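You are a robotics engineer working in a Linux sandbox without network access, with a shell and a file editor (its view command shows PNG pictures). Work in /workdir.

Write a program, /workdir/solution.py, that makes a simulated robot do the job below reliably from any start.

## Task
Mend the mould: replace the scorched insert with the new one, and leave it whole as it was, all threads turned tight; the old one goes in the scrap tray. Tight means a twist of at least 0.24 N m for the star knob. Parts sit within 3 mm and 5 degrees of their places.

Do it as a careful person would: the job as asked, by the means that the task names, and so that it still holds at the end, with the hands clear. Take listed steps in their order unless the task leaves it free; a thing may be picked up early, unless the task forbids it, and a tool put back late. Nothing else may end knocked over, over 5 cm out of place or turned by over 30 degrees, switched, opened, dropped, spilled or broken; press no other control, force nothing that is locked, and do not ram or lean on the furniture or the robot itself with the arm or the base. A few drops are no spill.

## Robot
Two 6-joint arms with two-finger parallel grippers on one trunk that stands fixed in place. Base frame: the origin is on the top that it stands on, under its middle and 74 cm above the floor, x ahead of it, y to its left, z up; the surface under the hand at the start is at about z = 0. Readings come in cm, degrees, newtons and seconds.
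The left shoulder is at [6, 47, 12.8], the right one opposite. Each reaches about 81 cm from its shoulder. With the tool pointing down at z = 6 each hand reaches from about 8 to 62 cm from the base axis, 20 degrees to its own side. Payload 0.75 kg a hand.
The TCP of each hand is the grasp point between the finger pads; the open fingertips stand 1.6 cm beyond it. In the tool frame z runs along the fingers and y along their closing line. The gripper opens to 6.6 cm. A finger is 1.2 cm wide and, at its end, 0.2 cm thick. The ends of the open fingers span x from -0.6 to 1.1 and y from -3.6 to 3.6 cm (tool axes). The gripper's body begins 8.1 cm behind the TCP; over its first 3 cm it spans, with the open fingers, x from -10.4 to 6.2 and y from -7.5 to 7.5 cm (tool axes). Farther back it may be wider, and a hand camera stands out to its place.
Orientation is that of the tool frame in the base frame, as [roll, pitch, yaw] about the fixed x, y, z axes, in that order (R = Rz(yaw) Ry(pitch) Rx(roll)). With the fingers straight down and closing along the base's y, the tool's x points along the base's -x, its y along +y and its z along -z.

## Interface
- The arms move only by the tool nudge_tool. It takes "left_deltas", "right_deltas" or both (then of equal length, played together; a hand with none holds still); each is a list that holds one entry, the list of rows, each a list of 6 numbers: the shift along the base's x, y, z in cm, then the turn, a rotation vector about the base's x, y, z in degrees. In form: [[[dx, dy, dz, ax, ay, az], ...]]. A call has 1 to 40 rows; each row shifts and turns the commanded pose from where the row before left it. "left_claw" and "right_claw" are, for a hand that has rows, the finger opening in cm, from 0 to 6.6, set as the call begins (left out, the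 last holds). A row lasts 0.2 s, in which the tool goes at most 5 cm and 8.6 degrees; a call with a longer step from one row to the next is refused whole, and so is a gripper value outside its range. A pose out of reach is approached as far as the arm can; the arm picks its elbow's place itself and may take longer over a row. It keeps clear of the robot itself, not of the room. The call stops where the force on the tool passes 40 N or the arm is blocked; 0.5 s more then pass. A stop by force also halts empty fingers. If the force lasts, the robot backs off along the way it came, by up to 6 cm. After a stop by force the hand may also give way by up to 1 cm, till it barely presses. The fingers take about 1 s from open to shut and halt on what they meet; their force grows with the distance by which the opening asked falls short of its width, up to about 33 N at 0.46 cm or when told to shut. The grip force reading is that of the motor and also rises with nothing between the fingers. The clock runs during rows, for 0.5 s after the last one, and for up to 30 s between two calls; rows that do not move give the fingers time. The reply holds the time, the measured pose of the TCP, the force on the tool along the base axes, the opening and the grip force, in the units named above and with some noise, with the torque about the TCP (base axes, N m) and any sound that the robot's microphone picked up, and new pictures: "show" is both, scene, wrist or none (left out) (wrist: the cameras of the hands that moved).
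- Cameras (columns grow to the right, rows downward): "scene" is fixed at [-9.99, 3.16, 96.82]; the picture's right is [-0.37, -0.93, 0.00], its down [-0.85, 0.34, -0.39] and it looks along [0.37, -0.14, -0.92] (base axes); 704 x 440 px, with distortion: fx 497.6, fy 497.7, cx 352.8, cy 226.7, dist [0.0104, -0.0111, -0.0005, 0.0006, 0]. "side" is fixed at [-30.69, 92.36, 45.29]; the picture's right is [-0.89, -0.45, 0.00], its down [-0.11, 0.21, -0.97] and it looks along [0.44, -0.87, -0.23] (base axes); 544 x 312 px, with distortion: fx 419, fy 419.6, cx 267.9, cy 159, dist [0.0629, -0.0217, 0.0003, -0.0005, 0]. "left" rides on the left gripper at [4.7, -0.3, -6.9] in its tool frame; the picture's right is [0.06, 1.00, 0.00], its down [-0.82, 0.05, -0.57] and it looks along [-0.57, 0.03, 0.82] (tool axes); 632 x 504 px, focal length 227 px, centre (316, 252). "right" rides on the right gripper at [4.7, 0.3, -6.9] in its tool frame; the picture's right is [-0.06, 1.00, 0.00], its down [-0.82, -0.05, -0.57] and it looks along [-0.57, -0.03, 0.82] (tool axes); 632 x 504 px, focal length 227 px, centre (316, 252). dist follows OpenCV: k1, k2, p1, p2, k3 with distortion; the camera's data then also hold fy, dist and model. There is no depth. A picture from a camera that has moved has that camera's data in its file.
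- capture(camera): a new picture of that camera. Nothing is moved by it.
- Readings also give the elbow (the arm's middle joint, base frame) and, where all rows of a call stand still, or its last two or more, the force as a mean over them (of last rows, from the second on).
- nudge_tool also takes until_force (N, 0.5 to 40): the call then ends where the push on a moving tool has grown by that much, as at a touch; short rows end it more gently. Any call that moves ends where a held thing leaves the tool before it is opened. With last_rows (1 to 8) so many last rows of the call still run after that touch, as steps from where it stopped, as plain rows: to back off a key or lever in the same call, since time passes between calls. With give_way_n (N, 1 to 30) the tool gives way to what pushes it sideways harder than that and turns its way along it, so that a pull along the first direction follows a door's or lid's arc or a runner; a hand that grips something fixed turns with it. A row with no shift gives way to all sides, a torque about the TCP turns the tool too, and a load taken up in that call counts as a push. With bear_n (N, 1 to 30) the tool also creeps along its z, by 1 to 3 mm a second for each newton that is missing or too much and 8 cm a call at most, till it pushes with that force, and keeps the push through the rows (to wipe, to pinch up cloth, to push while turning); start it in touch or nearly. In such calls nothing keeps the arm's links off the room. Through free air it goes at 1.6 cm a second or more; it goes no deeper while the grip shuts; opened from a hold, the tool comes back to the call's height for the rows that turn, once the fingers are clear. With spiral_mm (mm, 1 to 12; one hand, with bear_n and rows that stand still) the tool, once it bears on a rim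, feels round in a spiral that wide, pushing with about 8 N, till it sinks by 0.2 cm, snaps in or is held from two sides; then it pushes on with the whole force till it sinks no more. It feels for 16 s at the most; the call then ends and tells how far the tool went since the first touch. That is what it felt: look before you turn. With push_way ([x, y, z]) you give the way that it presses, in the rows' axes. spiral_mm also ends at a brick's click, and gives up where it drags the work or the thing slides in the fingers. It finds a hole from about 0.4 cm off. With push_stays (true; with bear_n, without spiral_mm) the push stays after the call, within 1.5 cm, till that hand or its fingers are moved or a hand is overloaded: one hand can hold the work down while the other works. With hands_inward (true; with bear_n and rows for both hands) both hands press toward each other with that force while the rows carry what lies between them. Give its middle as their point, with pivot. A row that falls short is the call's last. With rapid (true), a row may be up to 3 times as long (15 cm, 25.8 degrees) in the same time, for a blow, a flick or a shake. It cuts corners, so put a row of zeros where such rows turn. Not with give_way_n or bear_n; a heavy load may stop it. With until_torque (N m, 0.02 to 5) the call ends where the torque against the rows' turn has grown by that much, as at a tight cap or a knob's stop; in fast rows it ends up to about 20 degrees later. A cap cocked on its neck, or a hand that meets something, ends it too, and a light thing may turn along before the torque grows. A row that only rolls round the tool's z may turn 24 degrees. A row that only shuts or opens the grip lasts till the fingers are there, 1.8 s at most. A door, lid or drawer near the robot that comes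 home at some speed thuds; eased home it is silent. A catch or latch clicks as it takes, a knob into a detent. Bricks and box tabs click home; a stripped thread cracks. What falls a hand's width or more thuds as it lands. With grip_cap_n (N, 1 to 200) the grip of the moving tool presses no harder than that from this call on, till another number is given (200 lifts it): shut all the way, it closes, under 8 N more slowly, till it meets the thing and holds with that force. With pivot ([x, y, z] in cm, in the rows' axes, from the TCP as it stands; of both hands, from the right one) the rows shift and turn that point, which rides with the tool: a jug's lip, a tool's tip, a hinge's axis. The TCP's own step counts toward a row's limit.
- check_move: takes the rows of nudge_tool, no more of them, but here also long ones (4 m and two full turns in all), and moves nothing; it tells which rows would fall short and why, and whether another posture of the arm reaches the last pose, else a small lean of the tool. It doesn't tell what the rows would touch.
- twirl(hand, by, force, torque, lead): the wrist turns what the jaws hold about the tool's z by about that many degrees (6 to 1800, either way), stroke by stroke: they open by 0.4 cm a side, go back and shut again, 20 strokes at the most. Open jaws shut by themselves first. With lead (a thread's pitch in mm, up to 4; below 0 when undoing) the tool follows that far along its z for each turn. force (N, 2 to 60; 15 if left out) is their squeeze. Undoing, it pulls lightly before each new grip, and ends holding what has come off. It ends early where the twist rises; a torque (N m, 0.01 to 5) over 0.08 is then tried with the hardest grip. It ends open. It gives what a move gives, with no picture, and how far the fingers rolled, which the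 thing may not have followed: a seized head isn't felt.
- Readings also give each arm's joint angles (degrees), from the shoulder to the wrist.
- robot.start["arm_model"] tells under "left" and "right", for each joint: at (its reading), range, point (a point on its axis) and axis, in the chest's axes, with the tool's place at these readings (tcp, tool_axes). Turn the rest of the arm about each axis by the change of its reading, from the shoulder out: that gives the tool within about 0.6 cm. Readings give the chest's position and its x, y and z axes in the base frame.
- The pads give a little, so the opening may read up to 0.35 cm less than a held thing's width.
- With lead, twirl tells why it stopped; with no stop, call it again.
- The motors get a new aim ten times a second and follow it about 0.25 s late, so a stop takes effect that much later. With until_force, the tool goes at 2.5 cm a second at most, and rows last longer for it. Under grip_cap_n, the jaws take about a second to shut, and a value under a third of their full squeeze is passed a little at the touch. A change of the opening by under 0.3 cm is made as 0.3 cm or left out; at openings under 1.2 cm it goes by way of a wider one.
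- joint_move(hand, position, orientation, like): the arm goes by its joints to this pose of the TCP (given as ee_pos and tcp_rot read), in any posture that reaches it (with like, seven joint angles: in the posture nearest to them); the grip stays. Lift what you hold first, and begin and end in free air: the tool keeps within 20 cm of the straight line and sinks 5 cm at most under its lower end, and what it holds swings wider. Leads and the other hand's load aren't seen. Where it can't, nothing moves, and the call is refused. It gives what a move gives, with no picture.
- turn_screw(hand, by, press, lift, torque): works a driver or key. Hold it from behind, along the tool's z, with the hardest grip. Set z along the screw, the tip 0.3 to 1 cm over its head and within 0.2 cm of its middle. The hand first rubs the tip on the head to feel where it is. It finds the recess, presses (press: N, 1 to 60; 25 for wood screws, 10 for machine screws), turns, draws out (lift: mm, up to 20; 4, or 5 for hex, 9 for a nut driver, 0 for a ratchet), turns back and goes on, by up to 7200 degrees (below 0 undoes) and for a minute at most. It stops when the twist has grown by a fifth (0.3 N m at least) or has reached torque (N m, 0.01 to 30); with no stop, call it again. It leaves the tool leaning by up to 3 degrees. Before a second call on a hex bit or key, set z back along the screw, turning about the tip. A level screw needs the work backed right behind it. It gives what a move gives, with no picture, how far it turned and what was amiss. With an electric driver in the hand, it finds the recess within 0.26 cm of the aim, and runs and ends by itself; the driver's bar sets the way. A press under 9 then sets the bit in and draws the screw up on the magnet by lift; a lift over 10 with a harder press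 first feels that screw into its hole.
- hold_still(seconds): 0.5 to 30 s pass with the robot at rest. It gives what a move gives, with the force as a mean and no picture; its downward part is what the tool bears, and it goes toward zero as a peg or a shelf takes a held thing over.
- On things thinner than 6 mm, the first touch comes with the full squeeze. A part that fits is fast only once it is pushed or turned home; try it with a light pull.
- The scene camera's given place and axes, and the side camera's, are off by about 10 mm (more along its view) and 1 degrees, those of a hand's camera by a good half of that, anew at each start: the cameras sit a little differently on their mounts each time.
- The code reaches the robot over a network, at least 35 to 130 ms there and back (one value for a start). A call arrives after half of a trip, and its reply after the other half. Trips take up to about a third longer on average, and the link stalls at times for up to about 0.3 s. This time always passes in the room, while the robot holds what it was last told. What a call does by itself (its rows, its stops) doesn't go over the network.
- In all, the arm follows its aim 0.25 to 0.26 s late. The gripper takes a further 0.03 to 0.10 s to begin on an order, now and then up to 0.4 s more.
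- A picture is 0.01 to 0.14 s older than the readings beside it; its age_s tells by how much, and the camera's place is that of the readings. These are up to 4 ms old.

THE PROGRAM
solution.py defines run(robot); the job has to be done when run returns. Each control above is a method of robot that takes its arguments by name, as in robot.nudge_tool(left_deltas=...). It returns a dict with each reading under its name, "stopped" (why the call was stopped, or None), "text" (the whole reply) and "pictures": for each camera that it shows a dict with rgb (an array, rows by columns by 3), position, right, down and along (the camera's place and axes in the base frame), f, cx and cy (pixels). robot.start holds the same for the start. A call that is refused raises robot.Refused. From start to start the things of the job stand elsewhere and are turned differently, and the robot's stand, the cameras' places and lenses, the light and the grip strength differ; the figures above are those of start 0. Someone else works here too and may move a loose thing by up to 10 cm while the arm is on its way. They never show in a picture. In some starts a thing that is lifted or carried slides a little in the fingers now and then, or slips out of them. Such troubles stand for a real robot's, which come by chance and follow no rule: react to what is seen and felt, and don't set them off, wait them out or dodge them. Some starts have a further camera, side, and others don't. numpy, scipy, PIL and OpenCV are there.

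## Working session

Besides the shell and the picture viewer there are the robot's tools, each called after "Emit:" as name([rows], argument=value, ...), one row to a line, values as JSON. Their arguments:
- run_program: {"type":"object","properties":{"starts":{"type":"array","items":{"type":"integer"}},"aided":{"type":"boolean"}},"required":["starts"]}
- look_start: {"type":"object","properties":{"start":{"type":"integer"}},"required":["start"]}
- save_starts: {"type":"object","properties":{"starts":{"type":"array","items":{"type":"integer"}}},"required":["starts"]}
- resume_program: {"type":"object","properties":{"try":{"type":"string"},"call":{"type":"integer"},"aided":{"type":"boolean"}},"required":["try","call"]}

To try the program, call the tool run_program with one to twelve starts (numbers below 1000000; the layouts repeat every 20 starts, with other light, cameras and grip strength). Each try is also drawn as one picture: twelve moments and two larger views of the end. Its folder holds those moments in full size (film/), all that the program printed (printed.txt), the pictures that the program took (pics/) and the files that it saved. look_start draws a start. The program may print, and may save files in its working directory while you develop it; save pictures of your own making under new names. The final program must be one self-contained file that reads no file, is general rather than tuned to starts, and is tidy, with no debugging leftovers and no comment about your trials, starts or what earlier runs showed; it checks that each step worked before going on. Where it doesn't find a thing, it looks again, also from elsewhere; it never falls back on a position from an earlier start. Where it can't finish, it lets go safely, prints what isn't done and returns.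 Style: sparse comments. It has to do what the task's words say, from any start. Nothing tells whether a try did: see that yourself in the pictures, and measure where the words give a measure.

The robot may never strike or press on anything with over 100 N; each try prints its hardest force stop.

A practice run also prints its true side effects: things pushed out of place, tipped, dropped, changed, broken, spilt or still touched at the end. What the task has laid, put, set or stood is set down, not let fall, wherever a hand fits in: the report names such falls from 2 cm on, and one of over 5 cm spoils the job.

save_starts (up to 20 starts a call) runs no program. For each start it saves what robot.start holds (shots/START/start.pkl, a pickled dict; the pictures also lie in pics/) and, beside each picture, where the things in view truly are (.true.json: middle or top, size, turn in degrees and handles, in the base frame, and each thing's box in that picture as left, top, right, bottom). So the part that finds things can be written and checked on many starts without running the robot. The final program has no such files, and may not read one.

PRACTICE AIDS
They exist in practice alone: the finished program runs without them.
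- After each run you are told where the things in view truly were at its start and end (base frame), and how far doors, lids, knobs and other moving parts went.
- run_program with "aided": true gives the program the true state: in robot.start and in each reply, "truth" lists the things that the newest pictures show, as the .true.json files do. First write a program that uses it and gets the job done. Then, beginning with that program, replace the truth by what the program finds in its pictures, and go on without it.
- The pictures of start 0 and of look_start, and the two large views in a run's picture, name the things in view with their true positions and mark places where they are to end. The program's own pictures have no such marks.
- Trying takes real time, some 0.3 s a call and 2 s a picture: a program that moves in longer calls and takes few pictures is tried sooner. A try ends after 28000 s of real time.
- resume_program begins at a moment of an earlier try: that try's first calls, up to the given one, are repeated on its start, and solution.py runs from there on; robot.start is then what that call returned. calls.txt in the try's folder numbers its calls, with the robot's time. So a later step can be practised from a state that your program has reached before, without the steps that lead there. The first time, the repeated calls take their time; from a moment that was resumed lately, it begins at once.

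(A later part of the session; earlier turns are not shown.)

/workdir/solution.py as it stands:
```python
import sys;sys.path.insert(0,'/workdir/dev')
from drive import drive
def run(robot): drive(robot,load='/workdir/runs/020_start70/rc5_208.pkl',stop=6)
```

```bash
cd /workdir; sed -n 790,1143p dev/job.py; cat dev/drive.py
```

```text
        self.anchor()
        self.map_table(views)

    def anchor(self):
        """Turn and shift the mould's pose so that both hands' travels over it agree with their readings."""
        travels, last = [], []
        for arm in self.arms:
            marks = []
            for y in (12, 3):
                arm.go(hand_down(self.mould.pose[:3, 3] + [-1, y * arm.side, 16], 0), speed=3)
                if not self.locate(arm, arm.look()):
                    raise Trouble('the mould was not found')
                marks.append([complex(*arm.read[:2, 3]), complex(*arm.pose[:2, 3])])
            read, true = np.diff(marks, axis=0)[0]
            travels.append(read / true)
            last.append(arm.read)
            arm.go(arm.rest, speed=3)
            arm.parked = True
        turned = self.mould.pose @ upright(0, 0, 0, np.angle(sum(travels), deg=True))
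        for arm, read in zip(self.arms, last):
            arm.error = gap(read, turned @ inv(self.mould.pose) @ moved(read, arm.error))
        shift = np.r_[np.mean([arm.error[:2] for arm in self.arms], 0), 0]
        self.mould.pose = shifted(turned, -shift)
        for arm in self.arms:
            arm.error[:3] -= shift
        note('anchor', untwist(self.mould.pose), [arm.error for arm in self.arms])

    def map_table(self, views):
        for view in views:
            view.place(moved(view.read, view.arm.error), view.arm.mount)
            fit = best_fit(view, self.mould.shape, self.mould.pose, [0.3] * 3 + [1.2] * 3, 15, about=frame(view.tool[:3, 3]))
            if fit.match > 0.35 and fit.count > 200:
                view.place(self.mould.pose @ inv(fit.pose) @ view.tool, view.arm.mount)
        self.table = Table()
        self.table.add(views, self.known())
        places = self.table.CELLS[(self.table.ground < 11) & (self.table.draw(self.known()) == 0)]
        for thing in (self.tray, self.new):
            fit = max((search(view, thing, places) for view in views), key=lambda fit: fit.match * np.sqrt(fit.count))
            note(thing.name, fit.pose is not None and untwist(fit.pose), fit.match, fit.count)
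            thing.pose, thing.lost = (level(fit.pose), False) if fit.match > 0.3 else (None, True)
        self.table.add([], self.known())
        for thing in (self.tray, self.new):
            if thing.lost:
                self.find(thing)

    def room_for_plate(self):
        """The hand that is to take the plate off, and the room that it will need on the table."""
        arms, hold = self.arms_at(self.mould.pose), inv(hand_down([0, 0, self.plate.grip], 0))
        options = [(arm, self.spot_for(arm, self.plate, hold, self.mould.pose, [arm])) for arm in arms]
        options = [(arm, spot) for arm, spot in options if spot is not None]
        if not options:
            return arms[0], []
        arm, spot = min(options, key=lambda o: norm(gap(self.mould.pose, o[1])[:2]) + o[0].distance(self.mould.pose) / 2)
        return arm, bodies(PLATE[:1], spot)

    def wind(self, arm, to):
        """Roll the open hand until its last joint stands at this angle."""
        arm.roll(to - arm.q[5] * arm.side)

    def follow(self, arm, knob):
        """Centre the open fingers on a knob again, if they have drifted."""
        def goal():
            return hand_down(self.pose_of(knob)[:3, 3] + [0, 0, knob.grip], yaw_of(arm.pose))

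        miss = gap(arm.pose, goal())
        if norm(miss[:2]) > 0.25 or abs(miss[2]) > 0.35:
            self.wind(arm, yaw_of(self.mould.pose) - arm.facing(arm.pose))
            self.track(arm)
            arm.settle(goal(), 0.09, 0.13)

    def stroke(self, arm, knob, by, **options):
        """Grip a knob and turn it; False if it resisted."""
        self.follow(arm, knob)
        self.wind(arm, 150 * np.sign(by) - by)
        self.grip(arm, knob, knob.sides[0][1])
        done = arm.roll(by, **options)
        note('stroke', arm.name, by, arm.opening, arm.twist, arm.force, arm.pose[:3, 3] - self.pose_of(knob)[:3, 3])
        self.turned(knob, by)
        return done

    def turned(self, knob, by):
        knob.undone = max(knob.undone + by, 0)
        knob.seat = shifted(knob.home, [0, 0, min(knob.undone, THREAD) / 360 * PITCH])

    def unscrew(self, knob):
        """Turn a knob until a light pull lifts it off."""
        arm = self.arms_at(self.pose_of(knob))[0]
        self.close_in(arm, knob, 0)
        for k in range(16):
            self.stroke(arm, knob, 300 if k and knob.undone < THREAD else 180)
            if knob.undone > THREAD + 60:
                before = arm.pose
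                if arm.feel(before[2, 3] + 0.7, firm=5.5):
                    knob.seat = shifted(knob.seat, arm.pose[:3, 3] - before[:3, 3])
                    self.take(arm, knob)
                    self.inspect(arm, arm.look())
                    return
                arm.relax()
            arm.claw(4.4)
        raise Trouble('a star knob does not come off')

    def undo(self, knob):
        takers, keep_free = self.arms_at(self.mould.pose @ knob.home), self.room_for_plate()[1]
        if knob.seat is not None:
            self.unscrew(knob)
        if not self.stands_ready(knob, takers):
            self.set_aside(knob, takers, keep_free)

    def open_mould(self):
        takers = self.arms_at(self.mould.pose) if self.plate.seat is None else [self.room_for_plate()[0]]
        if not self.stands_ready(self.plate, takers):
            self.set_aside(self.plate, takers)

    def find_scorched(self):
        arm = min(self.arms, key=lambda arm: arm.distance(self.tray.pose) + arm.distance(self.mould.pose))
        face = np.array([[x, y, 2.4] for x in (-0.8, 0.8) for y in (-1.2, -0.4, 0.4, 1.2)])
        arm.claw(6.6)
        for x, y in ((0, 2), (-3, 6), (1, 4)):
            self.travel(arm, hand_down(self.mould.pose[:3, 3] + [x, y * arm.side, 13], yaw_of(self.mould.pose)))
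            view = self.track(arm)
            tones = [view.tones(apply(self.pose_of(insert), face)) for insert in self.inserts]
            shine = np.median(np.array(tones) @ [0.5, 0, 1], axis=1)
            note('shine', shine)
            if np.median(shine) - shine.min() > 0.4:
                self.old = self.inserts[shine.argmin()]
                self.old.name, self.old.colour, self.old.spoilt = 'scorched insert', 'brown', True
                self.new.home = self.old.home
                return
        raise Trouble('no insert looks scorched')

    def scrapped(self):
        if self.old.seat is not None or self.old.lost or self.holder(self.old):
            return False
        middle = apply(inv(self.tray.pose) @ self.old.pose, [0, 0, self.old.middle])
        return (abs(middle) < [4.9, 3.4, 2.3]).all()

    def scrap(self):
        if self.scrapped():
            return
        arm = self.fetch(self.old, self.arms_at(self.tray.pose))
        rest = self.old.resting(arm.hold) if tilt_of(arm.hold) > 160 else hand_down([0, 0, 3], 0) @ arm.hold
        rest = shifted(rest, [0, 0, TRAY_FLOOR - apply(rest, self.old.corners)[:, 2].min()])

        def goal(z, turn):
            return self.tray.pose @ upright(0, 0, z, turn) @ rest @ inv(arm.hold)

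        def cost(turn):
            points = apply(goal(0, turn), HAND_BODY)
            room = min(self.table.clearance(self.table.heights(self.known()), points), trunk_clearance(points), 1.5)
            return abs(wrap(yaw_of(goal(0, turn)) - yaw_of(arm.pose))) / 400 - room + 99 * (not arm.reaches(goal(0, turn)))

        for _ in range(4):
            turn = min((90, 270, 0, 180), key=lambda turn: cost(turn) + (turn % 180 == 0) / 3)
            self.travel(arm, goal(4.2, turn))
            if self.sight(arm, self.tray) < 1.5:
                break
        else:
            raise Trouble('the scrap tray does not stay in one place')
        self.inspect(arm, arm.look())
        arm.go(goal(4.2, turn), goal(1.2, turn))
        if self.sight(arm, self.tray) > 1.5 or not self.lower(arm, TRAY_FLOOR) and self.foot(arm) > 1.5:
            raise Trouble('the scorched insert does not get into the tray')
        self.release(arm)
        self.withdraw(arm)
        self.sight(arm, self.tray)
        self.sight(arm, self.old)
        if not self.scrapped():
            raise self.old.missing('is not in the tray')

    def hover(self, arm, heights, yaw):
        """Bring the held part over its home, looking again at each of these heights."""
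        part = arm.held

        def goal(z):
            return self.mould.pose @ upright(*part.home[:2, 3], z, yaw) @ inv(arm.hold)

        for z in heights:
            if z > STUD_TOP + 1:
                self.travel(arm, goal(z))
                arm.sync()
            else:
                arm.settle(goal(z), 0.15, 0.2, 1.5)
            self.track(arm)
            if not part.square(arm.hold):
                raise Trouble(f'the {part.name} has slid in the fingers')
        arm.settle(goal(heights[-1]), 0.05, 0.15)

    def fit_new(self):
        if self.new.seat is not None:
            return
        arm = self.fetch(self.new, self.arms_at(self.mould.pose @ self.new.home))
        yaw = -90 * arm.side + 180 * round(yaw_of(arm.hold) / 180)
        self.hover(arm, (7.5, 4.5, 3.0), yaw)
        for k in range(4):
            if self.lower(arm, POCKET_FLOOR):
                break
            if k and self.foot(arm) < POCKET_RIM + 0.3:
                arm.seek()
                note('spiral', self.foot(arm))
                if self.foot(arm) < POCKET_FLOOR + 0.35:
                    break
            self.raise_to(arm, 3.0)
            self.hover(arm, (3.0,), yaw)
        else:
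            raise Trouble('the new insert does not go into its pocket')
        self.release(arm, self.new.home)
        arm.claw(6.6)
        self.check_home(arm, self.new)

    def raise_to(self, arm, height):
        arm.feel(arm.pose[2, 3] - self.foot(arm) + max(height, self.foot(arm) + 0.2), firm=8)

    def close_mould(self):
        if self.plate.seat is not None:
            return
        arm = self.fetch(self.plate, self.arms_at(self.mould.pose))
        self.hover(arm, (7.6, 6.5), 0)
        for _ in range(4):
            if self.lower(arm, PLATE_SEAT):
                break
            height = 5.3 if self.foot(arm) < 5.6 else 6.5
            self.raise_to(arm, height)
            self.hover(arm, (height,), 0)
        if self.foot(arm) > 5.6:
            raise Trouble('the top plate does not go over its studs')
        self.release(arm, self.plate.home)
        arm.go(shifted(arm.pose, [0, 0, 3]), claw=6.6)
        self.check_home(arm, self.plate)

    def run_on(self, knob):
        """Start a knob on its stud and turn it down to half a turn short of the plate."""
        if knob.seat is not None:
            if knob.undone < 360:
                return
            self.unscrew(knob)
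        stud = self.mould.pose @ knob.home
        arm = self.fetch(knob, self.arms_at(stud))
        for _ in range(3):
            self.hover(arm, (7.6, 6.6), arm.facing(stud) + 40 + yaw_of(hand_down([0, 0, 0], 0) @ arm.hold))
            self.lower(arm, STUD_TOP, step=0.12)
            arm.roll(-180, until_torque=0.25)
            note('started', arm.name, arm.opening, arm.twist, arm.force, self.foot(arm))
            if not arm.feel(arm.pose[2, 3] + 0.5, firm=5.5):
                break
        else:
            raise Trouble('a star knob does not catch on its thread')
        arm.let_go()
        knob.undone, knob.phase = THREAD, None
        self.turned(knob, -180)
        arm.relax()
        arm.claw(4.4)
        while knob.undone > 180:
            if not self.stroke(arm, knob, -300, until_torque=0.25):
                raise knob.missing('runs stiffly')
            arm.claw(4.4)

    def tighten(self, knob, torque, back=0):
        """Turn a knob in small steps until it resists with this torque; how far it went."""
        arm = self.arms_at(self.pose_of(knob))[0]
        if norm(arm.pose[:3, 3] - self.pose_of(knob)[:3, 3] - [0, 0, knob.grip]) > 1:
            self.close_in(arm, knob, 0)
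        total = 0
        out = []
        for _ in range(6):
            self.follow(arm, knob)
            # Gripped anew as it was let go, the knob isn't wrenched by the closing fingers.
            self.wind(arm, 4 + (150 if knob.phase is None else wrap(knob.phase - 60, 180) + 60))
            arm.roll(-4)
            friction = -arm.twist
            self.grip(arm, knob, knob.sides[0][1])
            while arm.q[5] * arm.side > -160 and -arm.twist < friction + torque:
                step = 10 if -arm.twist < friction + 0.07 and torque < 0.2 else 4
                arm.roll(-step)
                total += step
                out.append(round(float(-arm.twist), 2))
            tight = -arm.twist >= friction + torque
            arm.roll(back * tight - arm.twist * 15)
            knob.phase = arm.q[5] * arm.side
            arm.claw(4.4)
            if tight:
                note('tighten', arm.name, total, friction, arm.gripped, out)
                self.turned(knob, -THREAD)
                return total
        raise Trouble('a star knob does not come tight')

    def fasten(self):
        """Draw both knobs down in turn, so that the plate stays flat."""
        first, second = self.knobs
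        if any(knob.seat is None or knob.undone > 360 for knob in self.knobs):
            for knob in self.knobs:
                self.run_on(knob)
        if second.phase is None:
            self.tighten(second, 0.15, back=60)
            self.tighten(first, 0.15)
        self.tighten(second, 0.4)
        for k, knob in enumerate([first, second] * 3):
            if self.tighten(knob, 0.4) <= 24 and k:
                return
        raise Trouble('the star knobs do not stay tight')

    def clear_hands(self):
        for arm in self.arms:
            if arm.held:
                try:
                    self.put(arm, [arm])
                except Trouble:
                    if arm.held:
                        self.lower(arm, 0)
                        self.release(arm)
            if not arm.parked:
                self.withdraw(arm)
                if self.table:
                    self.park(arm)

    def steps(self):
        first, second = self.knobs
        return [('find the parts', self.survey),
                ('take off the first star knob', lambda: self.undo(first)),
                ('take off the second star knob', lambda: self.undo(second)),
                ('lift off the top plate', self.open_mould),
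                ('tell the scorched insert', self.find_scorched),
                ('put it in the scrap tray', self.scrap),
                ('fit the new insert', self.fit_new),
                ('put the top plate back', self.close_mould),
                ('run on the first star knob', lambda: self.run_on(first)),
                ('run on the second star knob', lambda: self.run_on(second)),
                ('tighten both', self.fasten),
                ('clear the hands', self.clear_hands)]

    def attempt(self, step):
        """Do a step, recovering and beginning it again after each trouble; the last trouble if it can't be done."""
        for k in range(7):
            try:
                if k:
                    self.recover()
                return step()
            except Trouble as trouble:
                note('trouble', trouble)
                last = trouble
        return last


def run(robot):
    job = Job(robot)
    steps = job.steps()
    for k, (_, step) in enumerate(steps):
        trouble = job.attempt(step)
        if trouble:
            print(f'Stopped because {trouble}. Not done: ' + ', '.join(what for what, _ in steps[k:]) + '.')
            for thing in job.parts + [job.tray, job.mould]:
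                thing.lost = False
            job.attempt(job.clear_hands)
            return
    print('The mould is mended, and the scorched insert lies in the scrap tray.')
import sys;sys.path.insert(0,'/workdir/dev')
import core,job,dbg,pickle,time,os,traceback,copy
from core import *
class Count:
    def __init__(s,robot,n=0): s.r=robot;s.n=n;s.start=robot.start;s.Refused=robot.Refused;s.last=robot.start
    def __getattr__(s,k):
        if k.startswith('__'): raise AttributeError(k)
        f=getattr(s.r,k)
        def g(**kw):
            s.n+=1;r=f(**kw);s.last=r;return r
        return g
    def __getstate__(s): return {'n':s.n}
NAMES={'top plate':'mould top plate'}
def pack(v):
    return dict(jpg=cv2.imencode('.png',v.rgb)[1],pose=v.pose,tool=v.tool,f=v.f,centre=v.centre,opening=v.opening,bare=v.arm.bare,arm=v.arm.name,truth=getattr(v,'truth',None))
def hook(robot,J):
    log=dbg.logger();ll=open('learn.txt','a');os.makedirs('v',exist_ok=True)
    look=core.Arm.look
    def look2(a):
        v=look(a);v.truth=a.reply.get('truth');return v
    core.Arm.look=look2
    def note(*a):
        if a[0]=='learn': print(a[1],*np.round(np.hstack(a[2:]),3),file=ll,flush=True)
        elif a[0]=='PIC':
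            v,items,blocks,tag=a[1:];items=[i for i in items if i[1] is not None]
            cv2.imwrite('v/%04d_%s.jpg'%(robot.n,tag),dbg.draw(core,v,items,2,blocks)[...,::-1],[1,80])
            A=v.arm;pickle.dump(dict(pack(v),M=J.mould.pose,hold=A.hold if A.held else None,fits=[i[1] for i in items]),open('v/%04d_%s.pkl'%(robot.n,tag),'wb'))
        elif a[0]=='VIEWS':
            views,part,centre,pose=a[1:];tag='patches' if pose is None else 'examine'
            if pose is not None: cv2.imwrite('v/%04d_%s.jpg'%(robot.n,tag),dbg.grid([dbg.draw(core,v,[(part.shape,pose)],2,J.known(part)) for v in views],3)[...,::-1],[1,80])
            pickle.dump(dict(views=[pack(v) for v in views],J=strip(J),part=J.parts.index(part),centre=centre,pose=pose),open('v/%04d_%s.pkl'%(robot.n,tag),'wb'))
        elif a[0]=='TRUTH':
            A,th,T=a[1:];tr=A.reply.get('truth') or []
            b=[t for t in tr if t['name']=='mould bolster']
            if b: J.true_mould=upright(*b[0]['centre'][:2],0,b[0]['yaw']+90)
            c=[t for t in tr if (t['name']==NAMES.get(th.name,th.name) or 'insert' in t['name'] and 'insert' in th.name) and 'centre' in t]
            if c and hasattr(J,'true_mould'):
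                h={'top plate':1.85,'star knob':1.15,'scrap tray':1.4}.get(th.name,1.2);p=apply(J.true_mould@inv(J.mould.pose)@T,[0,0,h]);t=min(c,key=lambda t:norm(t['centre']-p))
                log('      true-fit',t['centre']-p,'true',t['centre'],'yaw',t['yaw'],'tilt',t['tilt'],'fit tilt',tilt_of(T),'mould',J.true_mould[:2,3],yaw_of(J.true_mould))
        else: log('%4d %5.0f'%(robot.n,robot.last['time']),*a)
    core.HOOK[0]=note;return note
def strip(J):
    for a in J.arms: a.reply={k:v for k,v in a.reply.items() if k!='pictures'}
    return J
def dump(J,tag): pickle.dump(strip(J),open('%s%d_%d.pkl'%(tag,J.step,J.arms[0].robot.n),'wb'))
def drive(robot,load=None,stop=99):
    again=False
    if load:
        J=pickle.load(open(load,'rb'));R=J.arms[0].robot;R.__init__(robot,R.n);again='/rc' in load
    else: R=Count(robot);J=job.Job(R);J.step=0
    note=hook(R,J);t0=time.time()
    recover=job.Job.recover
    count=[0]
    def recover2(J):
        dump(J,'rc');count[0]+=1
        if count[0]>6: raise RuntimeError('too many troubles')
        return recover(J)
    job.Job.recover=recover2
    try:
        if again: J.recover()
        while J.step<min(stop,len(J.steps())):
            w,f=J.steps()[J.step];note('=====',J.step,w,'real',time.time()-t0)
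            dump(J,'ck')
            t=J.attempt(f)
            if t: raise t
            J.step+=1
        note('DONE',time.time()-t0)
    except Exception: note('FAILED',traceback.format_exc());dump(J,'tr')
```

```bash
cd /workdir; printf "import sys;sys.path.insert(0,'/workdir/dev')\nfrom drive import drive\ndef run(robot): drive(robot)\n" > solution.py; cat dev/rep.py; df -h /workdir | tail -1; du -sh runs
```

```text
import sys,re,glob,numpy as np
def nums(s): return [float(x) for x in re.findall(r'-?\d+\.?\d*(?:e-?\d+)?',s)]
for d in sorted(sum((glob.glob('/workdir/runs/%s*'%a) for a in sys.argv[1:]),[])):
    L=open(d+'/log.txt').read().split('\n');print('==',d.split('/')[-1],[l for l in L if l][-1][:90]);last=None
    for l in L:
        w=l.split()
        if len(w)<3: continue
        k=w[2];show=False
        if k in('stopped','unsettled','find','spiral','bad','sync','trouble','lay','lay:','stood','examine','patches','---'): show=True
        if k=='inspect':
            a=nums(l[l.index('['):]);key=tuple(w[3:5])
            if last and last[0]==key and int(w[0])-last[2]<25 and (np.abs(np.array(a[:5])-last[1][:5])/[.15,.15,.2,3,3]).max()>1: show=True
            if a[6]<.3 or abs(a[4])>4: show=True
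            last=key,np.array(a),int(w[0])
        if k=='locate':
            a=nums(l[l.index('change'):])
            if a[6]<.35 or (int(w[0])>36 and (np.abs(a[:6])/[.5,.5,.3,1.5,1.5,2]).max()>1): show=True
        if k=='sight' and float(w[-2])<.35: show=True
        if k=='lower' and abs(float(w[-2])-float(w[-1]))>.3: show=True
        if k=='measure':
            a=nums(l[l.index('['):])
            if (np.abs(a[:6])/[.15,.15,.2,3,3,3]).max()>1 or a[6]<.35: show=True
        if show: print(l[:170])
/dev/vda        252G  6.8G   75G   9% /
5.0G	runs
```

Emit:
run_program(starts=[102,103,104,105,106,107,108,109,110,111,112,113], aided=true)

```text
start 102: the program ran to its end; ended at 1026 s after 659 calls; force stops 0; side effects: none; picture: runs/029_start102/film.png
truly, at the start (base frame, cm): insert middle [8.1, 5.8, 1.2], turned -127.0 degrees; mould top plate middle [26.0, 4.0, 5.6], turned -90.0 degrees; star knob middle [26.0, 11.4, 6.3], turned -90.0 degrees; star knob middle [26.0, -3.4, 6.3], turned -90.0 degrees; scrap tray top [26.9, -15.0, 0.4], turned -71.0 degrees; scrap tray middle [26.9, -15.0, 1.4], turned -71.0 degrees; mould bolster middle [26.0, 4.0, 3.1], turned -90.0 degrees; leaflet middle [49.1, 9.5, 13.3], turned -96.0 degrees; stock jar middle [61.8, -39.0, 5.5], turned 130.0 degrees
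truly, at the end (base frame, cm): insert middle [25.9, 2.7, 2.6], turned 90.0 degrees; mould top plate middle [25.9, 4.1, 5.6], turned -90.0 degrees; star knob middle [25.9, 11.5, 6.4], turned -150.0 degrees; star knob middle [25.9, -3.3, 6.3], turned 71.0 degrees; scorched insert middle [26.7, -15.1, 1.6], turned -162.0 degrees; scrap tray top [27.0, -14.9, 0.4], turned -71.0 degrees; scrap tray middle [27.0, -14.9, 1.4], turned -71.0 degrees; mould bolster middle [25.9, 4.1, 3.1], turned -90.0 degrees; leaflet middle [49.1, 9.5, 13.3], turned -96.0 degrees

start 103: the program ran to its end; ended at 930 s after 595 calls; force stops 0; side effects: none; picture: runs/029_start103/film.png
truly, at the start (base frame, cm): insert middle [16.0, 8.2, 2.6], turned -90.0 degrees; insert middle [16.0, 5.4, 2.6], turned -90.0 degrees; insert middle [21.0, 19.9, 1.2], turned -179.0 degrees; mould top plate middle [16.0, 4.0, 5.6], turned -90.0 degrees; star knob middle [16.0, 11.4, 6.3], turned -90.0 degrees; star knob middle [16.0, -3.4, 6.3], turned -90.0 degrees; scrap tray top [10.5, -19.9, 0.4], turned -84.0 degrees; leaflet middle [37.7, 14.4, 13.3], turned -94.0 degrees; mould bolster middle [16.0, 4.0, 3.1], turned -90.0 degrees; scrap tray middle [10.5, -19.9, 1.4], turned -84.0 degrees; stock box middle [51.5, 54.6, 7.5], turned -92.0 degrees; stock jar middle [51.8, -39.0, 5.5], turned 130.0 degrees; stock box middle [51.5, 55.0, 2.5], turned -85.0 degrees
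truly, at the end (base frame, cm): insert middle [16.0, 8.2, 2.6], turned -90.0 degrees; insert middle [16.0, 5.4, 2.6], turned -90.0 degrees; insert middle [16.0, 2.7, 2.6], turned 90.0 degrees; mould top plate middle [16.0, 4.0, 5.6], turned -90.0 degrees; star knob middle [16.0, 11.4, 6.4], turned -10.0 degrees; star knob middle [16.0, -3.4, 6.3], turned -24.0 degrees; scorched insert middle [10.5, -19.9, 1.6], turned -174.0 degrees; scrap tray top [10.5, -19.9, 0.4], turned -84.0 degrees; scrap tray middle [10.5, -19.9, 1.4], turned -84.0 degrees; leaflet middle [37.7, 14.4, 13.3], turned -94.0 degrees; mould bolster middle [16.0, 4.0, 3.1], turned -90.0 degrees; stock jar middle [51.8, -39.0, 5.5], turned 130.0 degrees; stock jar middle [53.0, -49.0, 5.5], turned 90.0 degrees; stock box middle [51.5, 54.6, 7.5], turned -92.0 degrees; stock box middle [51.5, 55.0, 2.5], turned -85.0 degrees

start 104: the program ran to its end; ended at 1023 s after 642 calls; force stops 0; side effects: none; picture: runs/029_start104/film.png
truly, at the start (base frame, cm): insert middle [9.0, -25.2, 1.2], turned 131.0 degrees; mould top plate middle [16.0, 4.0, 5.6], turned -90.0 degrees; star knob middle [16.0, 11.4, 6.3], turned -90.0 degrees; star knob middle [16.0, -3.4, 6.3], turned -90.0 degrees; scrap tray top [22.5, -15.6, 0.4], turned -147.0 degrees; leaflet middle [47.6, 2.4, 13.3], turned -89.0 degrees; mould bolster middle [16.0, 4.0, 3.1], turned -90.0 degrees; scrap tray middle [22.5, -15.6, 1.4], turned -147.0 degrees; stock jar middle [51.8, -39.0, 5.5], turned 130.0 degrees
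truly, at the end (base frame, cm): insert middle [16.0, 2.5, 2.6], turned -90.0 degrees; mould top plate middle [16.0, 4.0, 5.6], turned -90.0 degrees; star knob middle [16.0, 11.4, 6.4], turned 53.0 degrees; star knob middle [16.0, -3.4, 6.3], turned 18.0 degrees; scorched insert middle [22.5, -15.6, 1.6], turned -58.0 degrees; scrap tray top [22.5, -15.6, 0.4], turned -147.0 degrees; scrap tray middle [22.5, -15.6, 1.4], turned -147.0 degrees; mould bolster middle [16.0, 4.0, 3.1], turned -90.0 degrees; stock jar middle [51.8, -39.0, 5.5], turned 130.0 degrees; stock box middle [51.5, 54.6, 7.5], turned -92.0 degrees; stock jar middle [53.0, -49.0, 5.5], turned 90.0 degrees; stock box middle [51.5, 55.0, 2.5], turned -85.0 degrees; leaflet middle [47.6, 2.4, 13.3], turned -89.0 degrees

start 105: the program ran to its end; ended at 938 s after 583 calls; force stops 0; side effects: none; picture: runs/029_start105/film.png
truly, at the start (base frame, cm): insert middle [18.2, -10.9, 1.2], turned -13.0 degrees; mould top plate middle [31.0, -6.0, 5.6], turned -90.0 degrees; star knob middle [31.0, 1.4, 6.3], turned -90.0 degrees; star knob middle [31.0, -13.4, 6.3], turned -90.0 degrees; scrap tray top [26.4, -24.5, 0.4], turned -61.0 degrees; stock box middle [66.5, 44.6, 7.5], turned -92.0 degrees; scrap tray middle [26.4, -24.5, 1.4], turned -61.0 degrees; stock box middle [66.5, 45.0, 2.5], turned -85.0 degrees; mould bolster middle [31.0, -6.0, 3.1], turned -90.0 degrees
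truly, at the end (base frame, cm): insert middle [31.1, -7.5, 2.6], turned 89.0 degrees; mould top plate middle [31.2, -6.1, 5.6], turned -91.0 degrees; star knob middle [31.3, 1.3, 6.4], turned 4.0 degrees; star knob middle [31.0, -13.5, 6.3], turned 75.0 degrees; scorched insert middle [26.2, -24.5, 1.6], turned -150.0 degrees; scrap tray top [26.4, -24.5, 0.4], turned -61.0 degrees; scrap tray middle [26.4, -24.5, 1.4], turned -61.0 degrees; mould bolster middle [31.1, -6.1, 3.1], turned -91.0 degrees

start 106: the program ran to its end; ended at 1063 s after 633 calls; force stops 0; side effects: none; picture: runs/029_start106/film.png
truly, at the start (base frame, cm): insert middle [14.7, 5.6, 1.2], turned 55.0 degrees; mould top plate middle [26.0, 4.0, 5.6], turned -90.0 degrees; star knob middle [26.0, 11.4, 6.3], turned -90.0 degrees; star knob middle [26.0, -3.4, 6.3], turned -90.0 degrees; scrap tray top [28.5, -15.7, 0.4], turned -56.0 degrees; scrap tray middle [28.5, -15.7, 1.4], turned -56.0 degrees; leaflet middle [50.8, -2.3, 13.3], turned -89.0 degrees; mould bolster middle [26.0, 4.0, 3.1], turned -90.0 degrees; stock jar middle [61.8, -39.0, 5.5], turned 130.0 degrees
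truly, at the end (base frame, cm): insert middle [25.9, 2.5, 2.6], turned -90.0 degrees; mould top plate middle [26.0, 4.0, 5.6], turned -91.0 degrees; star knob middle [26.0, 11.3, 6.4], turned 5.0 degrees; star knob middle [25.8, -3.5, 6.3], turned 73.0 degrees; scorched insert middle [28.2, -16.0, 1.6], turned -147.0 degrees; scrap tray top [28.5, -15.7, 0.4], turned -56.0 degrees; scrap tray middle [28.5, -15.7, 1.4], turned -56.0 degrees; mould bolster middle [25.9, 3.9, 3.1], turned -91.0 degrees

start 107: the program ran to its end; ended at 943 s after 587 calls; force stops 0; side effects: none; picture: runs/029_start107/film.png
truly, at the start (base frame, cm): insert middle [15.7, -5.0, 1.2], turned -132.0 degrees; mould top plate middle [26.0, -1.0, 5.6], turned -90.0 degrees; star knob middle [26.0, 6.4, 6.3], turned -90.0 degrees; star knob middle [26.0, -8.4, 6.3], turned -90.0 degrees; scrap tray top [17.2, -26.5, 0.4], turned -173.0 degrees; leaflet middle [47.1, -13.2, 13.3], turned -90.0 degrees; mould bolster middle [26.0, -1.0, 3.1], turned -90.0 degrees; scrap tray middle [17.2, -26.5, 1.4], turned -173.0 degrees; stock jar middle [61.8, -44.0, 5.5], turned 130.0 degrees
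truly, at the end (base frame, cm): insert middle [26.0, -2.4, 2.6], turned -90.0 degrees; mould top plate middle [26.0, -1.0, 5.6], turned -90.0 degrees; star knob middle [26.0, 6.4, 6.4], turned 2.0 degrees; star knob middle [26.0, -8.4, 6.3], turned 30.0 degrees; scorched insert middle [17.1, -26.4, 1.6], turned -83.0 degrees; scrap tray top [17.2, -26.5, 0.4], turned -173.0 degrees; scrap tray middle [17.2, -26.5, 1.4], turned -173.0 degrees; leaflet middle [47.1, -13.2, 13.3], turned -90.0 degrees; mould bolster middle [26.0, -1.0, 3.1], turned -90.0 degrees

start 108: the program ran to its end; ended at 909 s after 574 calls; force stops 0; side effects: none; picture: runs/029_start108/film.png
truly, at the start (base frame, cm): insert middle [31.0, 3.2, 2.6], turned -90.0 degrees; insert middle [20.3, -20.6, 1.2], turned 114.0 degrees; mould top plate middle [31.0, -1.0, 5.6], turned -90.0 degrees; star knob middle [31.0, 6.4, 6.3], turned -90.0 degrees; star knob middle [31.0, -8.4, 6.3], turned -90.0 degrees; scrap tray top [36.0, -27.7, 0.4], turned 85.0 degrees; scrap tray middle [36.0, -27.7, 1.4], turned 85.0 degrees; mould bolster middle [31.0, -1.0, 3.1], turned -90.0 degrees; leaflet middle [58.7, 0.4, 13.3], turned -93.0 degrees; stock jar middle [66.8, -44.0, 5.5], turned 130.0 degrees; stock jar middle [68.0, -54.0, 5.5], turned 90.0 degrees
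truly, at the end (base frame, cm): insert middle [31.1, 3.5, 2.6], turned -89.0 degrees; insert middle [31.2, -2.2, 2.6], turned -89.0 degrees; mould top plate middle [31.2, -0.8, 5.6], turned -89.0 degrees; star knob middle [31.0, 6.6, 6.4], turned 23.0 degrees; star knob middle [31.4, -8.2, 6.3], turned 65.0 degrees; scorched insert middle [36.1, -27.9, 1.6], turned -5.0 degrees; scrap tray top [36.0, -27.7, 0.4], turned 85.0 degrees; scrap tray middle [36.0, -27.7, 1.4], turned 85.0 degrees; mould bolster middle [31.2, -0.8, 3.1], turned -89.0 degrees

start 109: the program ran to its end; ended at 938 s after 579 calls; force stops 0; side effects: none; picture: runs/029_start109/film.png
truly, at the start (base frame, cm): insert middle [11.1, -10.3, 1.2], turned 147.0 degrees; mould top plate middle [21.0, -1.0, 5.6], turned -90.0 degrees; star knob middle [21.0, 6.4, 6.3], turned -90.0 degrees; star knob middle [21.0, -8.4, 6.3], turned -90.0 degrees; scrap tray top [7.0, -21.2, 0.4], turned 16.0 degrees; leaflet middle [48.0, -12.9, 13.3], turned -87.0 degrees; mould bolster middle [21.0, -1.0, 3.1], turned -90.0 degrees; scrap tray middle [7.0, -21.2, 1.4], turned 16.0 degrees; stock jar middle [56.8, -44.0, 5.5], turned 130.0 degrees
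truly, at the end (base frame, cm): insert middle [21.1, -2.3, 2.6], turned -90.0 degrees; mould top plate middle [21.1, -1.0, 5.6], turned -90.0 degrees; star knob middle [21.0, 6.5, 6.4], turned -5.0 degrees; star knob middle [21.0, -8.3, 6.3], turned 132.0 degrees; scorched insert middle [6.9, -21.0, 1.6], turned 106.0 degrees; scrap tray top [7.0, -21.2, 0.4], turned 16.0 degrees; scrap tray middle [7.0, -21.2, 1.4], turned 16.0 degrees; leaflet middle [48.0, -12.9, 13.3], turned -87.0 degrees; mould bolster middle [21.0, -0.9, 3.1], turned -90.0 degrees; stock jar middle [56.8, -44.0, 5.5], turned 130.0 degrees; stock box middle [56.5, 49.6, 7.5], turned -92.0 degrees

start 110: the program ran to its end; ended at 1002 s after 644 calls; force stops 0; side effects: none; picture: runs/029_start110/film.png
truly, at the start (base frame, cm): insert middle [26.0, 8.2, 2.6], turned -90.0 degrees; insert middle [26.0, 5.4, 2.6], turned -90.0 degrees; insert middle [12.7, -4.1, 1.2], turned 80.0 degrees; insert middle [26.0, -0.2, 2.6], turned -90.0 degrees; mould top plate middle [26.0, 4.0, 5.6], turned -90.0 degrees; star knob middle [26.0, 11.4, 6.3], turned -90.0 degrees; star knob middle [26.0, -3.4, 6.3], turned -90.0 degrees; scorched insert middle [26.0, 2.6, 2.6], turned -90.0 degrees; scrap tray top [26.4, -24.4, 0.4], turned -166.0 degrees; mould bolster middle [26.0, 4.0, 3.1], turned -90.0 degrees; scrap tray middle [26.4, -24.4, 1.4], turned -166.0 degrees; leaflet middle [55.2, -5.1, 13.3], turned -86.0 degrees; stock jar middle [61.8, -39.0, 5.5], turned 130.0 degrees
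truly, at the end (base frame, cm): insert middle [26.3, 7.9, 2.6], turned -91.0 degrees; insert middle [26.3, 5.1, 2.6], turned -91.0 degrees; insert middle [26.2, 2.3, 2.6], turned 89.0 degrees; insert middle [26.2, -0.5, 2.6], turned -91.0 degrees; mould top plate middle [26.3, 3.7, 5.6], turned -91.0 degrees; star knob middle [26.4, 11.1, 6.3], turned -15.0 degrees; star knob middle [26.1, -3.7, 6.3], turned -25.0 degrees; scorched insert middle [26.4, -24.2, 1.6], turned -75.0 degrees; scrap tray top [26.4, -24.4, 0.4], turned -166.0 degrees; scrap tray middle [26.4, -24.4, 1.4], turned -166.0 degrees; mould bolster middle [26.2, 3.7, 3.1], turned -91.0 degrees

start 111: the program ran to its end; ended at 899 s after 583 calls; force stops 0; side effects: none; picture: runs/029_start111/film.png
truly, at the start (base frame, cm): insert middle [13.6, 5.6, 1.2], turned -156.0 degrees; mould top plate middle [26.0, 4.0, 5.6], turned -90.0 degrees; star knob middle [26.0, 11.4, 6.3], turned -90.0 degrees; star knob middle [26.0, -3.4, 6.3], turned -90.0 degrees; scrap tray top [26.6, -27.4, 0.4], turned 78.0 degrees; mould bolster middle [26.0, 4.0, 3.1], turned -90.0 degrees; leaflet middle [52.5, -7.3, 13.3], turned -103.0 degrees; scrap tray middle [26.6, -27.4, 1.4], turned 78.0 degrees; stock jar middle [61.8, -39.0, 5.5], turned 130.0 degrees
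truly, at the end (base frame, cm): insert middle [25.9, 2.6, 2.6], turned 90.0 degrees; mould top plate middle [26.0, 4.0, 5.6], turned -90.0 degrees; star knob middle [25.9, 11.4, 6.4], turned -1.0 degrees; star knob middle [25.9, -3.4, 6.3], turned 33.0 degrees; scorched insert middle [26.9, -27.9, 1.6], turned -14.0 degrees; scrap tray top [26.6, -27.4, 0.4], turned 78.0 degrees; scrap tray middle [26.6, -27.4, 1.4], turned 78.0 degrees; mould bolster middle [25.9, 4.0, 3.1], turned -90.0 degrees; leaflet middle [52.5, -7.3, 13.3], turned -103.0 degrees

start 112: the program ran to its end; ended at 938 s after 617 calls; force stops 0; side effects: none; picture: runs/029_start112/film.png
truly, at the start (base frame, cm): insert middle [26.0, 8.2, 2.6], turned -90.0 degrees; insert middle [26.0, 5.4, 2.6], turned -90.0 degrees; insert middle [16.2, -2.3, 1.2], turned -114.0 degrees; insert middle [26.0, -0.2, 2.6], turned -90.0 degrees; mould top plate middle [26.0, 4.0, 5.6], turned -90.0 degrees; star knob middle [26.0, 11.4, 6.3], turned -90.0 degrees; star knob middle [26.0, -3.4, 6.3], turned -90.0 degrees; scorched insert middle [26.0, 2.6, 2.6], turned -90.0 degrees; scrap tray top [25.2, -17.7, 0.4], turned -77.0 degrees; leaflet middle [49.4, 9.2, 13.3], turned -82.0 degrees; mould bolster middle [26.0, 4.0, 3.1], turned -90.0 degrees; scrap tray middle [25.2, -17.7, 1.4], turned -77.0 degrees; stock jar middle [61.8, -39.0, 5.5], turned 130.0 degrees
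truly, at the end (base frame, cm): insert middle [25.8, 8.3, 2.6], turned -89.0 degrees; insert middle [25.9, 5.5, 2.6], turned -89.0 degrees; insert middle [25.9, 2.7, 2.6], turned -89.0 degrees; insert middle [25.9, -0.1, 2.6], turned -89.0 degrees; mould top plate middle [25.9, 4.2, 5.6], turned -89.0 degrees; star knob middle [25.8, 11.5, 6.4], turned 5.0 degrees; star knob middle [25.9, -3.3, 6.3], turned 31.0 degrees; scorched insert middle [24.8, -17.5, 1.6], turned -168.0 degrees; scrap tray top [25.2, -17.7, 0.4], turned -77.0 degrees; scrap tray middle [25.2, -17.7, 1.4], turned -77.0 degrees; mould bolster middle [25.9, 4.1, 3.1], turned -89.0 degrees; leaflet middle [49.4, 9.2, 13.3], turned -82.0 degrees

start 113: the program ran to its end; ended at 942 s after 634 calls; force stops 0; side effects: none; picture: runs/029_start113/film.png
truly, at the start (base frame, cm): insert middle [31.0, 3.2, 2.6], turned -90.0 degrees; insert middle [31.0, 0.4, 2.6], turned -90.0 degrees; insert middle [39.0, -9.6, 1.2], turned -77.0 degrees; insert middle [31.0, -5.2, 2.6], turned -90.0 degrees; mould top plate middle [31.0, -1.0, 5.6], turned -90.0 degrees; star knob middle [31.0, 6.4, 6.3], turned -90.0 degrees; star knob middle [31.0, -8.4, 6.3], turned -90.0 degrees; scorched insert middle [31.0, -2.4, 2.6], turned -90.0 degrees; scrap tray top [28.5, -21.6, 0.4], turned -86.0 degrees; mould bolster middle [31.0, -1.0, 3.1], turned -90.0 degrees; scrap tray middle [28.5, -21.6, 1.4], turned -86.0 degrees; leaflet middle [59.9, 7.1, 13.3], turned -84.0 degrees; stock jar middle [66.8, -44.0, 5.5], turned 130.0 degrees
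truly, at the end (base frame, cm): insert middle [30.9, 3.2, 2.6], turned -90.0 degrees; insert middle [30.9, 0.4, 2.6], turned -90.0 degrees; insert middle [31.0, -2.4, 2.6], turned -90.0 degrees; insert middle [30.9, -5.2, 2.6], turned -90.0 degrees; mould top plate middle [31.0, -0.9, 5.6], turned -90.0 degrees; star knob middle [30.9, 6.4, 6.4], turned -8.0 degrees; star knob middle [30.9, -8.4, 6.3], turned 21.0 degrees; scorched insert middle [28.2, -21.5, 1.6], turned -176.0 degrees; scrap tray top [28.5, -21.6, 0.4], turned -86.0 degrees; scrap tray middle [28.5, -21.6, 1.4], turned -86.0 degrees; mould bolster middle [30.9, -0.9, 3.1], turned -90.0 degrees
```

```bash
cd /workdir; python3 dev/rep.py 029; ls runs/029_start102; cat runs/029_start102/printed.txt | tail -20
```

```text
== 029_start102  659  1026 DONE 1237.09
 262   466 inspect left new insert [-0.27  0.01  2.07] [ -0.09 -12.21  -0.29] 0.51 132
 264   469 inspect left new insert [-0.28  0.02  2.13] [ -0.29 -11.87  -0.17] 0.50 132
 283   492 inspect left new insert [ 0.12 -0.    2.89] [ 0.11  1.23 -0.24] 0.50 131
 294   511 lower new insert 2.54 1.40
 301   519 lower new insert 2.47 1.40
 303   526 stopped stopped in row 2 (left hand): it sank and bears again, or is held from two sides; the commanded pose is now the measured one
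 303   526 spiral 1.32
== 029_start103  595   930 DONE 1137.62
 193   362 inspect left top plate [ 0.6  -0.08  3.26] [ 1.86 16.42 -1.75] 0.54 283
 292   500 inspect left top plate [-0.27  0.02  3.29] [-0.09 -8.13 -1.19] 0.57 291
 292   500 trouble the top plate has slid in the fingers
 295   507 inspect left top plate [-0.24  0.    3.3 ] [ 0.2  -7.57 -1.52] 0.58 290
 317   532 inspect left top plate [ 0.03 -0.    3.22] [0.24 0.   0.37] 0.65 281
== 029_start104  642  1023 DONE 1249.09
 220   419 inspect right scorched insert [-0.02 -0.02  3.19] [0.22 3.33 0.19] 0.56 126
 301   536 lower top plate 4.91 3.80
 311   548 lower top plate 4.92 3.80
 344   592 trouble the star knob has slid in the fingers
 369   625 inspect left star knob [0.05 0.02 2.34] [ -0.02  -0.71 -59.36] 0.54 94
== 029_start105  583   938 DONE 1139.78
== 029_start106  633  1063 DONE 1413.07
 170   347 stopped stopped in row 3 (left hand): the held thing left the tool; the commanded pose is now the measured one
 170   347 trouble the top plate slipped out of the fingers
 177   356 find top plate 0.24 206
 183   378 examine top plate [26.1   4.51  6.4 ] [26.05  4.89  3.94  0.47  0.75  0.85] 0.89 0.50 743
 327   613 lower top plate 6.06 3.80
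== 029_start107  587   943 DONE 1138.80
== 029_start108  574   909 DONE 1128.91
== 029_start109  579   938 DONE 1134.78
== 029_start110  644  1002 DONE 1188.38
 265   466 lower new insert 2.60 1.40
 283   486 lower new insert 2.53 1.40
 285   493 stopped stopped in row 2 (right hand): it sank and bears again, or is held from two sides; the commanded pose is now the measured one
 285   493 spiral 1.46
 429   715 unsettled right 0 [ 0.12 -0.06 -1.41  0.35  0.31 -0.95] 6.32
== 029_start111  583   899 DONE 1114.39
 387   643 locate right [-0.41  0.12  0.17  4.71  4.19 -2.44] change [-0.03  0.03  0.03  0.06  0.03 -0.26] 0.33 383
 389   645 locate right [-0.38  0.13  0.2   4.66  4.3  -2.52] change [ 0.03  0.01  0.02 -0.05  0.11 -0.07] 0.34 375
== 029_start112  617   938 DONE 1153.99
 195   359 inspect left top plate [ 0.1  -0.01  3.61] [ 0.04  0.   -0.1 ] 0.41 286
 232   410 inspect right scorched insert [-0.1   0.    2.94] [-0.14 -1.09  0.44] 0.59 131
 278   464 lower new insert 2.58 1.40
 289   476 lower new insert 2.66 1.40
 291   480 stopped stopped in row 2 (right hand): it sank and bears again, or is held from two sides; the commanded pose is now the measured one
 291   480 spiral 1.43
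 358   575 inspect left star knob [0.   0.02 2.32] [-0.28  0.14  4.12] 0.53 68
== 029_start113  634   942 DONE 1148.16
 226   400 inspect right scorched insert [-0.12 -0.01  3.22] [ 0.06 -1.02  0.36] 0.55 131
 267   451 inspect right new insert [0.3  0.01 2.8 ] [-0.25  2.46  0.19] 0.37 132
calls.txt
ck0_0.pkl
ck10_473.pkl
ck11_655.pkl
ck1_34.pkl
ck2_103.pkl
ck3_164.pkl
ck4_198.pkl
ck5_203.pkl
ck6_247.pkl
ck7_308.pkl
ck8_349.pkl
ck9_410.pkl
film
film.png
learn.txt
log.txt
pics
printed.txt
solution.py
v
```

View /workdir/runs/029_start110/film.png

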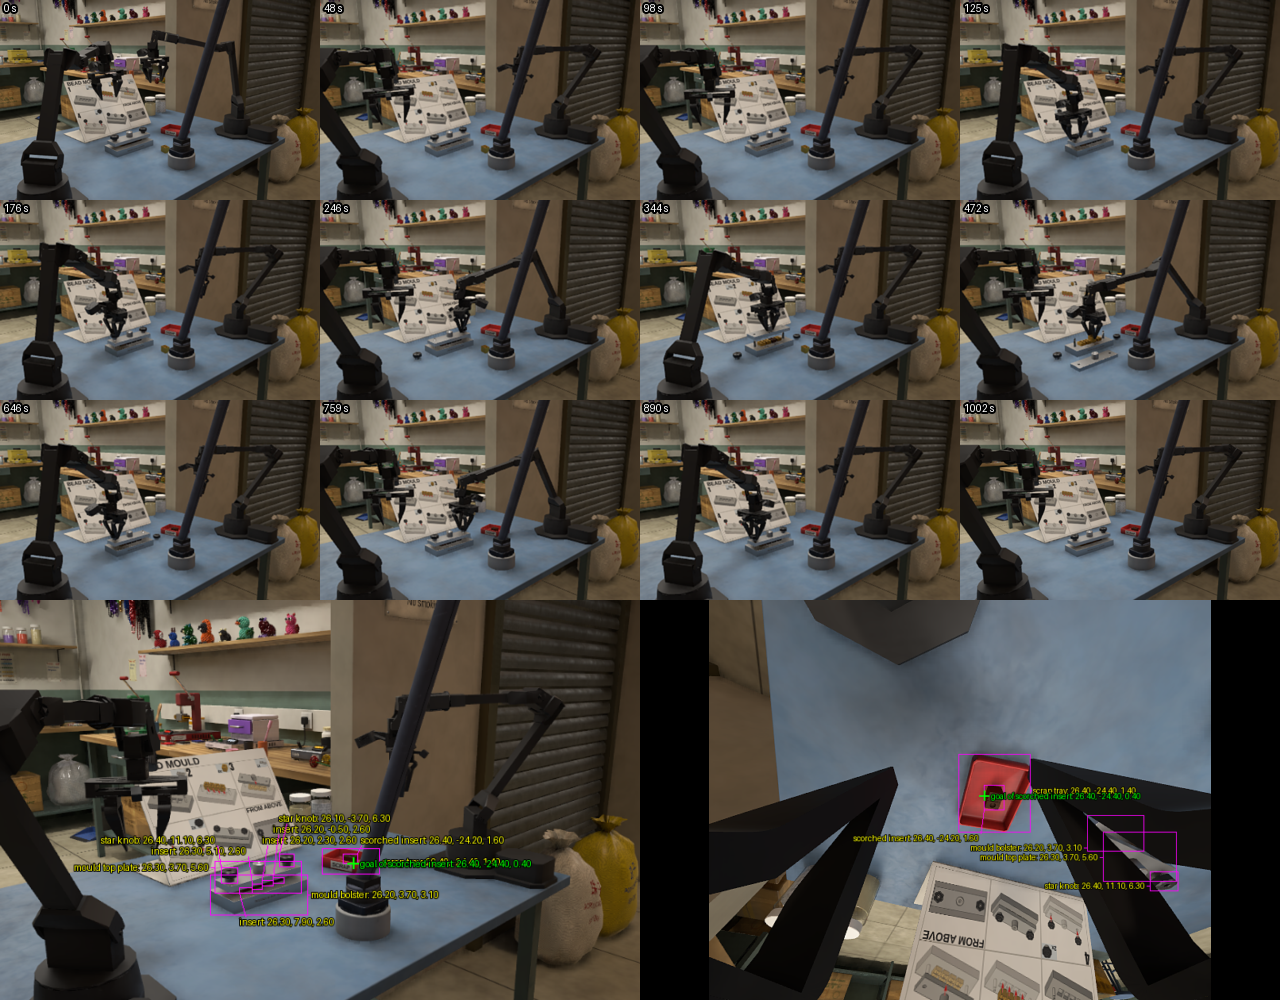

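```bash
cd /workdir; grep -h "mould \[" runs/029_start110/log.txt | awk '{print $(NF-2),$(NF-1),$NF}' | uniq | head -40; grep -n "=====" runs/029_start110/log.txt; ls shots/0 shots/0/pics; cat shots/0/pics/*scene.true.json | head -80
```

```text
-2.95 1.95] 0.49
-0.1 -179.73] 0.67
[26.2 3.8] -1.00
[26.2 3.8] -0.00
[26.2 3.8] -1.00
[26.3 3.8] -1.00
1:   0     0 ===== 0 find the parts real 0.00
13:  34    93 ===== 1 take off the first star knob real 237.04
49:  97   205 ===== 2 take off the second star knob real 357.61
84: 156   316 ===== 3 lift off the top plate real 476.68
116: 189   364 ===== 4 tell the scorched insert real 524.70
121: 194   374 ===== 5 put it in the scrap tray real 532.67
152: 229   420 ===== 6 fit the new insert real 581.15
204: 290   498 ===== 7 put the top plate back real 667.15
251: 345   574 ===== 8 run on the first star knob real 749.05
295: 410   683 ===== 9 run on the second star knob real 855.26
334: 484   803 ===== 10 tighten both real 973.27
368: 640   994 ===== 11 clear the hands real 1183.91
shots/0:
pics
start.pkl

shots/0/pics:
000_left.json
000_left.png
000_left.true.json
000_right.json
000_right.png
000_right.true.json
000_scene.json
000_scene.png
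000_scene.true.json
000_side.json
000_side.png
000_side.true.json
{"time_s": 0.0, "things": [{"name": "insert", "centre": [14.7, -15.0, 1.2], "size": [2.2, 3.0, 2.4], "yaw": 101.0, "tilt": 0, "foot_top_z": [0.0, 2.4], "box": [384, 271, 403, 292]}, {"name": "mould top plate", "centre": [21.0, -1.0, 5.6], "size": [18.4, 5.6, 3.6], "yaw": -90.0, "tilt": 0, "foot_top_z": [3.8, 7.5], "box": [265, 243, 365, 303]}, {"name": "star knob", "centre": [21.0, 6.4, 6.3], "size": [3.3, 3.3, 2.3], "yaw": -90.0, "tilt": 0, "foot_top_z": [5.2, 7.5], "box": [268, 273, 287, 291]}, {"name": "star knob", "centre": [21.0, -8.4, 6.3], "size": [3.3, 3.3, 2.3], "yaw": -90.0, "tilt": 0, "foot_top_z": [5.2, 7.5], "box": [342, 247, 360, 265]}, {"name": "scrap tray", "top": [25.6, -27.3, 0.4], "size": [10.6, 7.6], "yaw": -100.0}, {"name": "leaflet", "centre": [46.4, -2.2, 13.3], "size": [42.0, 19.3, 26.5], "yaw": -102.0, "tilt": 0, "foot_top_z": [0.0, 26.5], "box": [142, 59, 386, 226]}, {"name": "mould bolster", "centre": [21.0, -1.0, 3.1], "size": [19.0, 9.0, 6.1], "yaw": -90.0, "tilt": 0, "foot_top_z": [0.0, 6.1], "box": [264, 240, 369, 316]}, {"name": "stock jar", "centre": [56.8, -44.0, 5.5], "size": [7.2, 7.2, 11.0], "yaw": 130.0, "tilt": 0, "foot_top_z": [0.0, 11.0], "box": [421, 41, 460, 96]}, {"name": "stock jar", "centre": [58.0, -54.0, 5.5], "size": [7.2, 7.2, 11.0], "yaw": 90.0, "tilt": 0, "foot_top_z": [0.0, 11.0], "box": [457, 30, 498, 81]}, {"name": "scrap tray", "centre": [25.6, -27.3, 1.4], "size": [12.0, 9.0, 2.8], "yaw": -100.0, "tilt": 0, "foot_top_z": [0.0, 2.8], "box": [395, 190, 461, 241]}]}
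```

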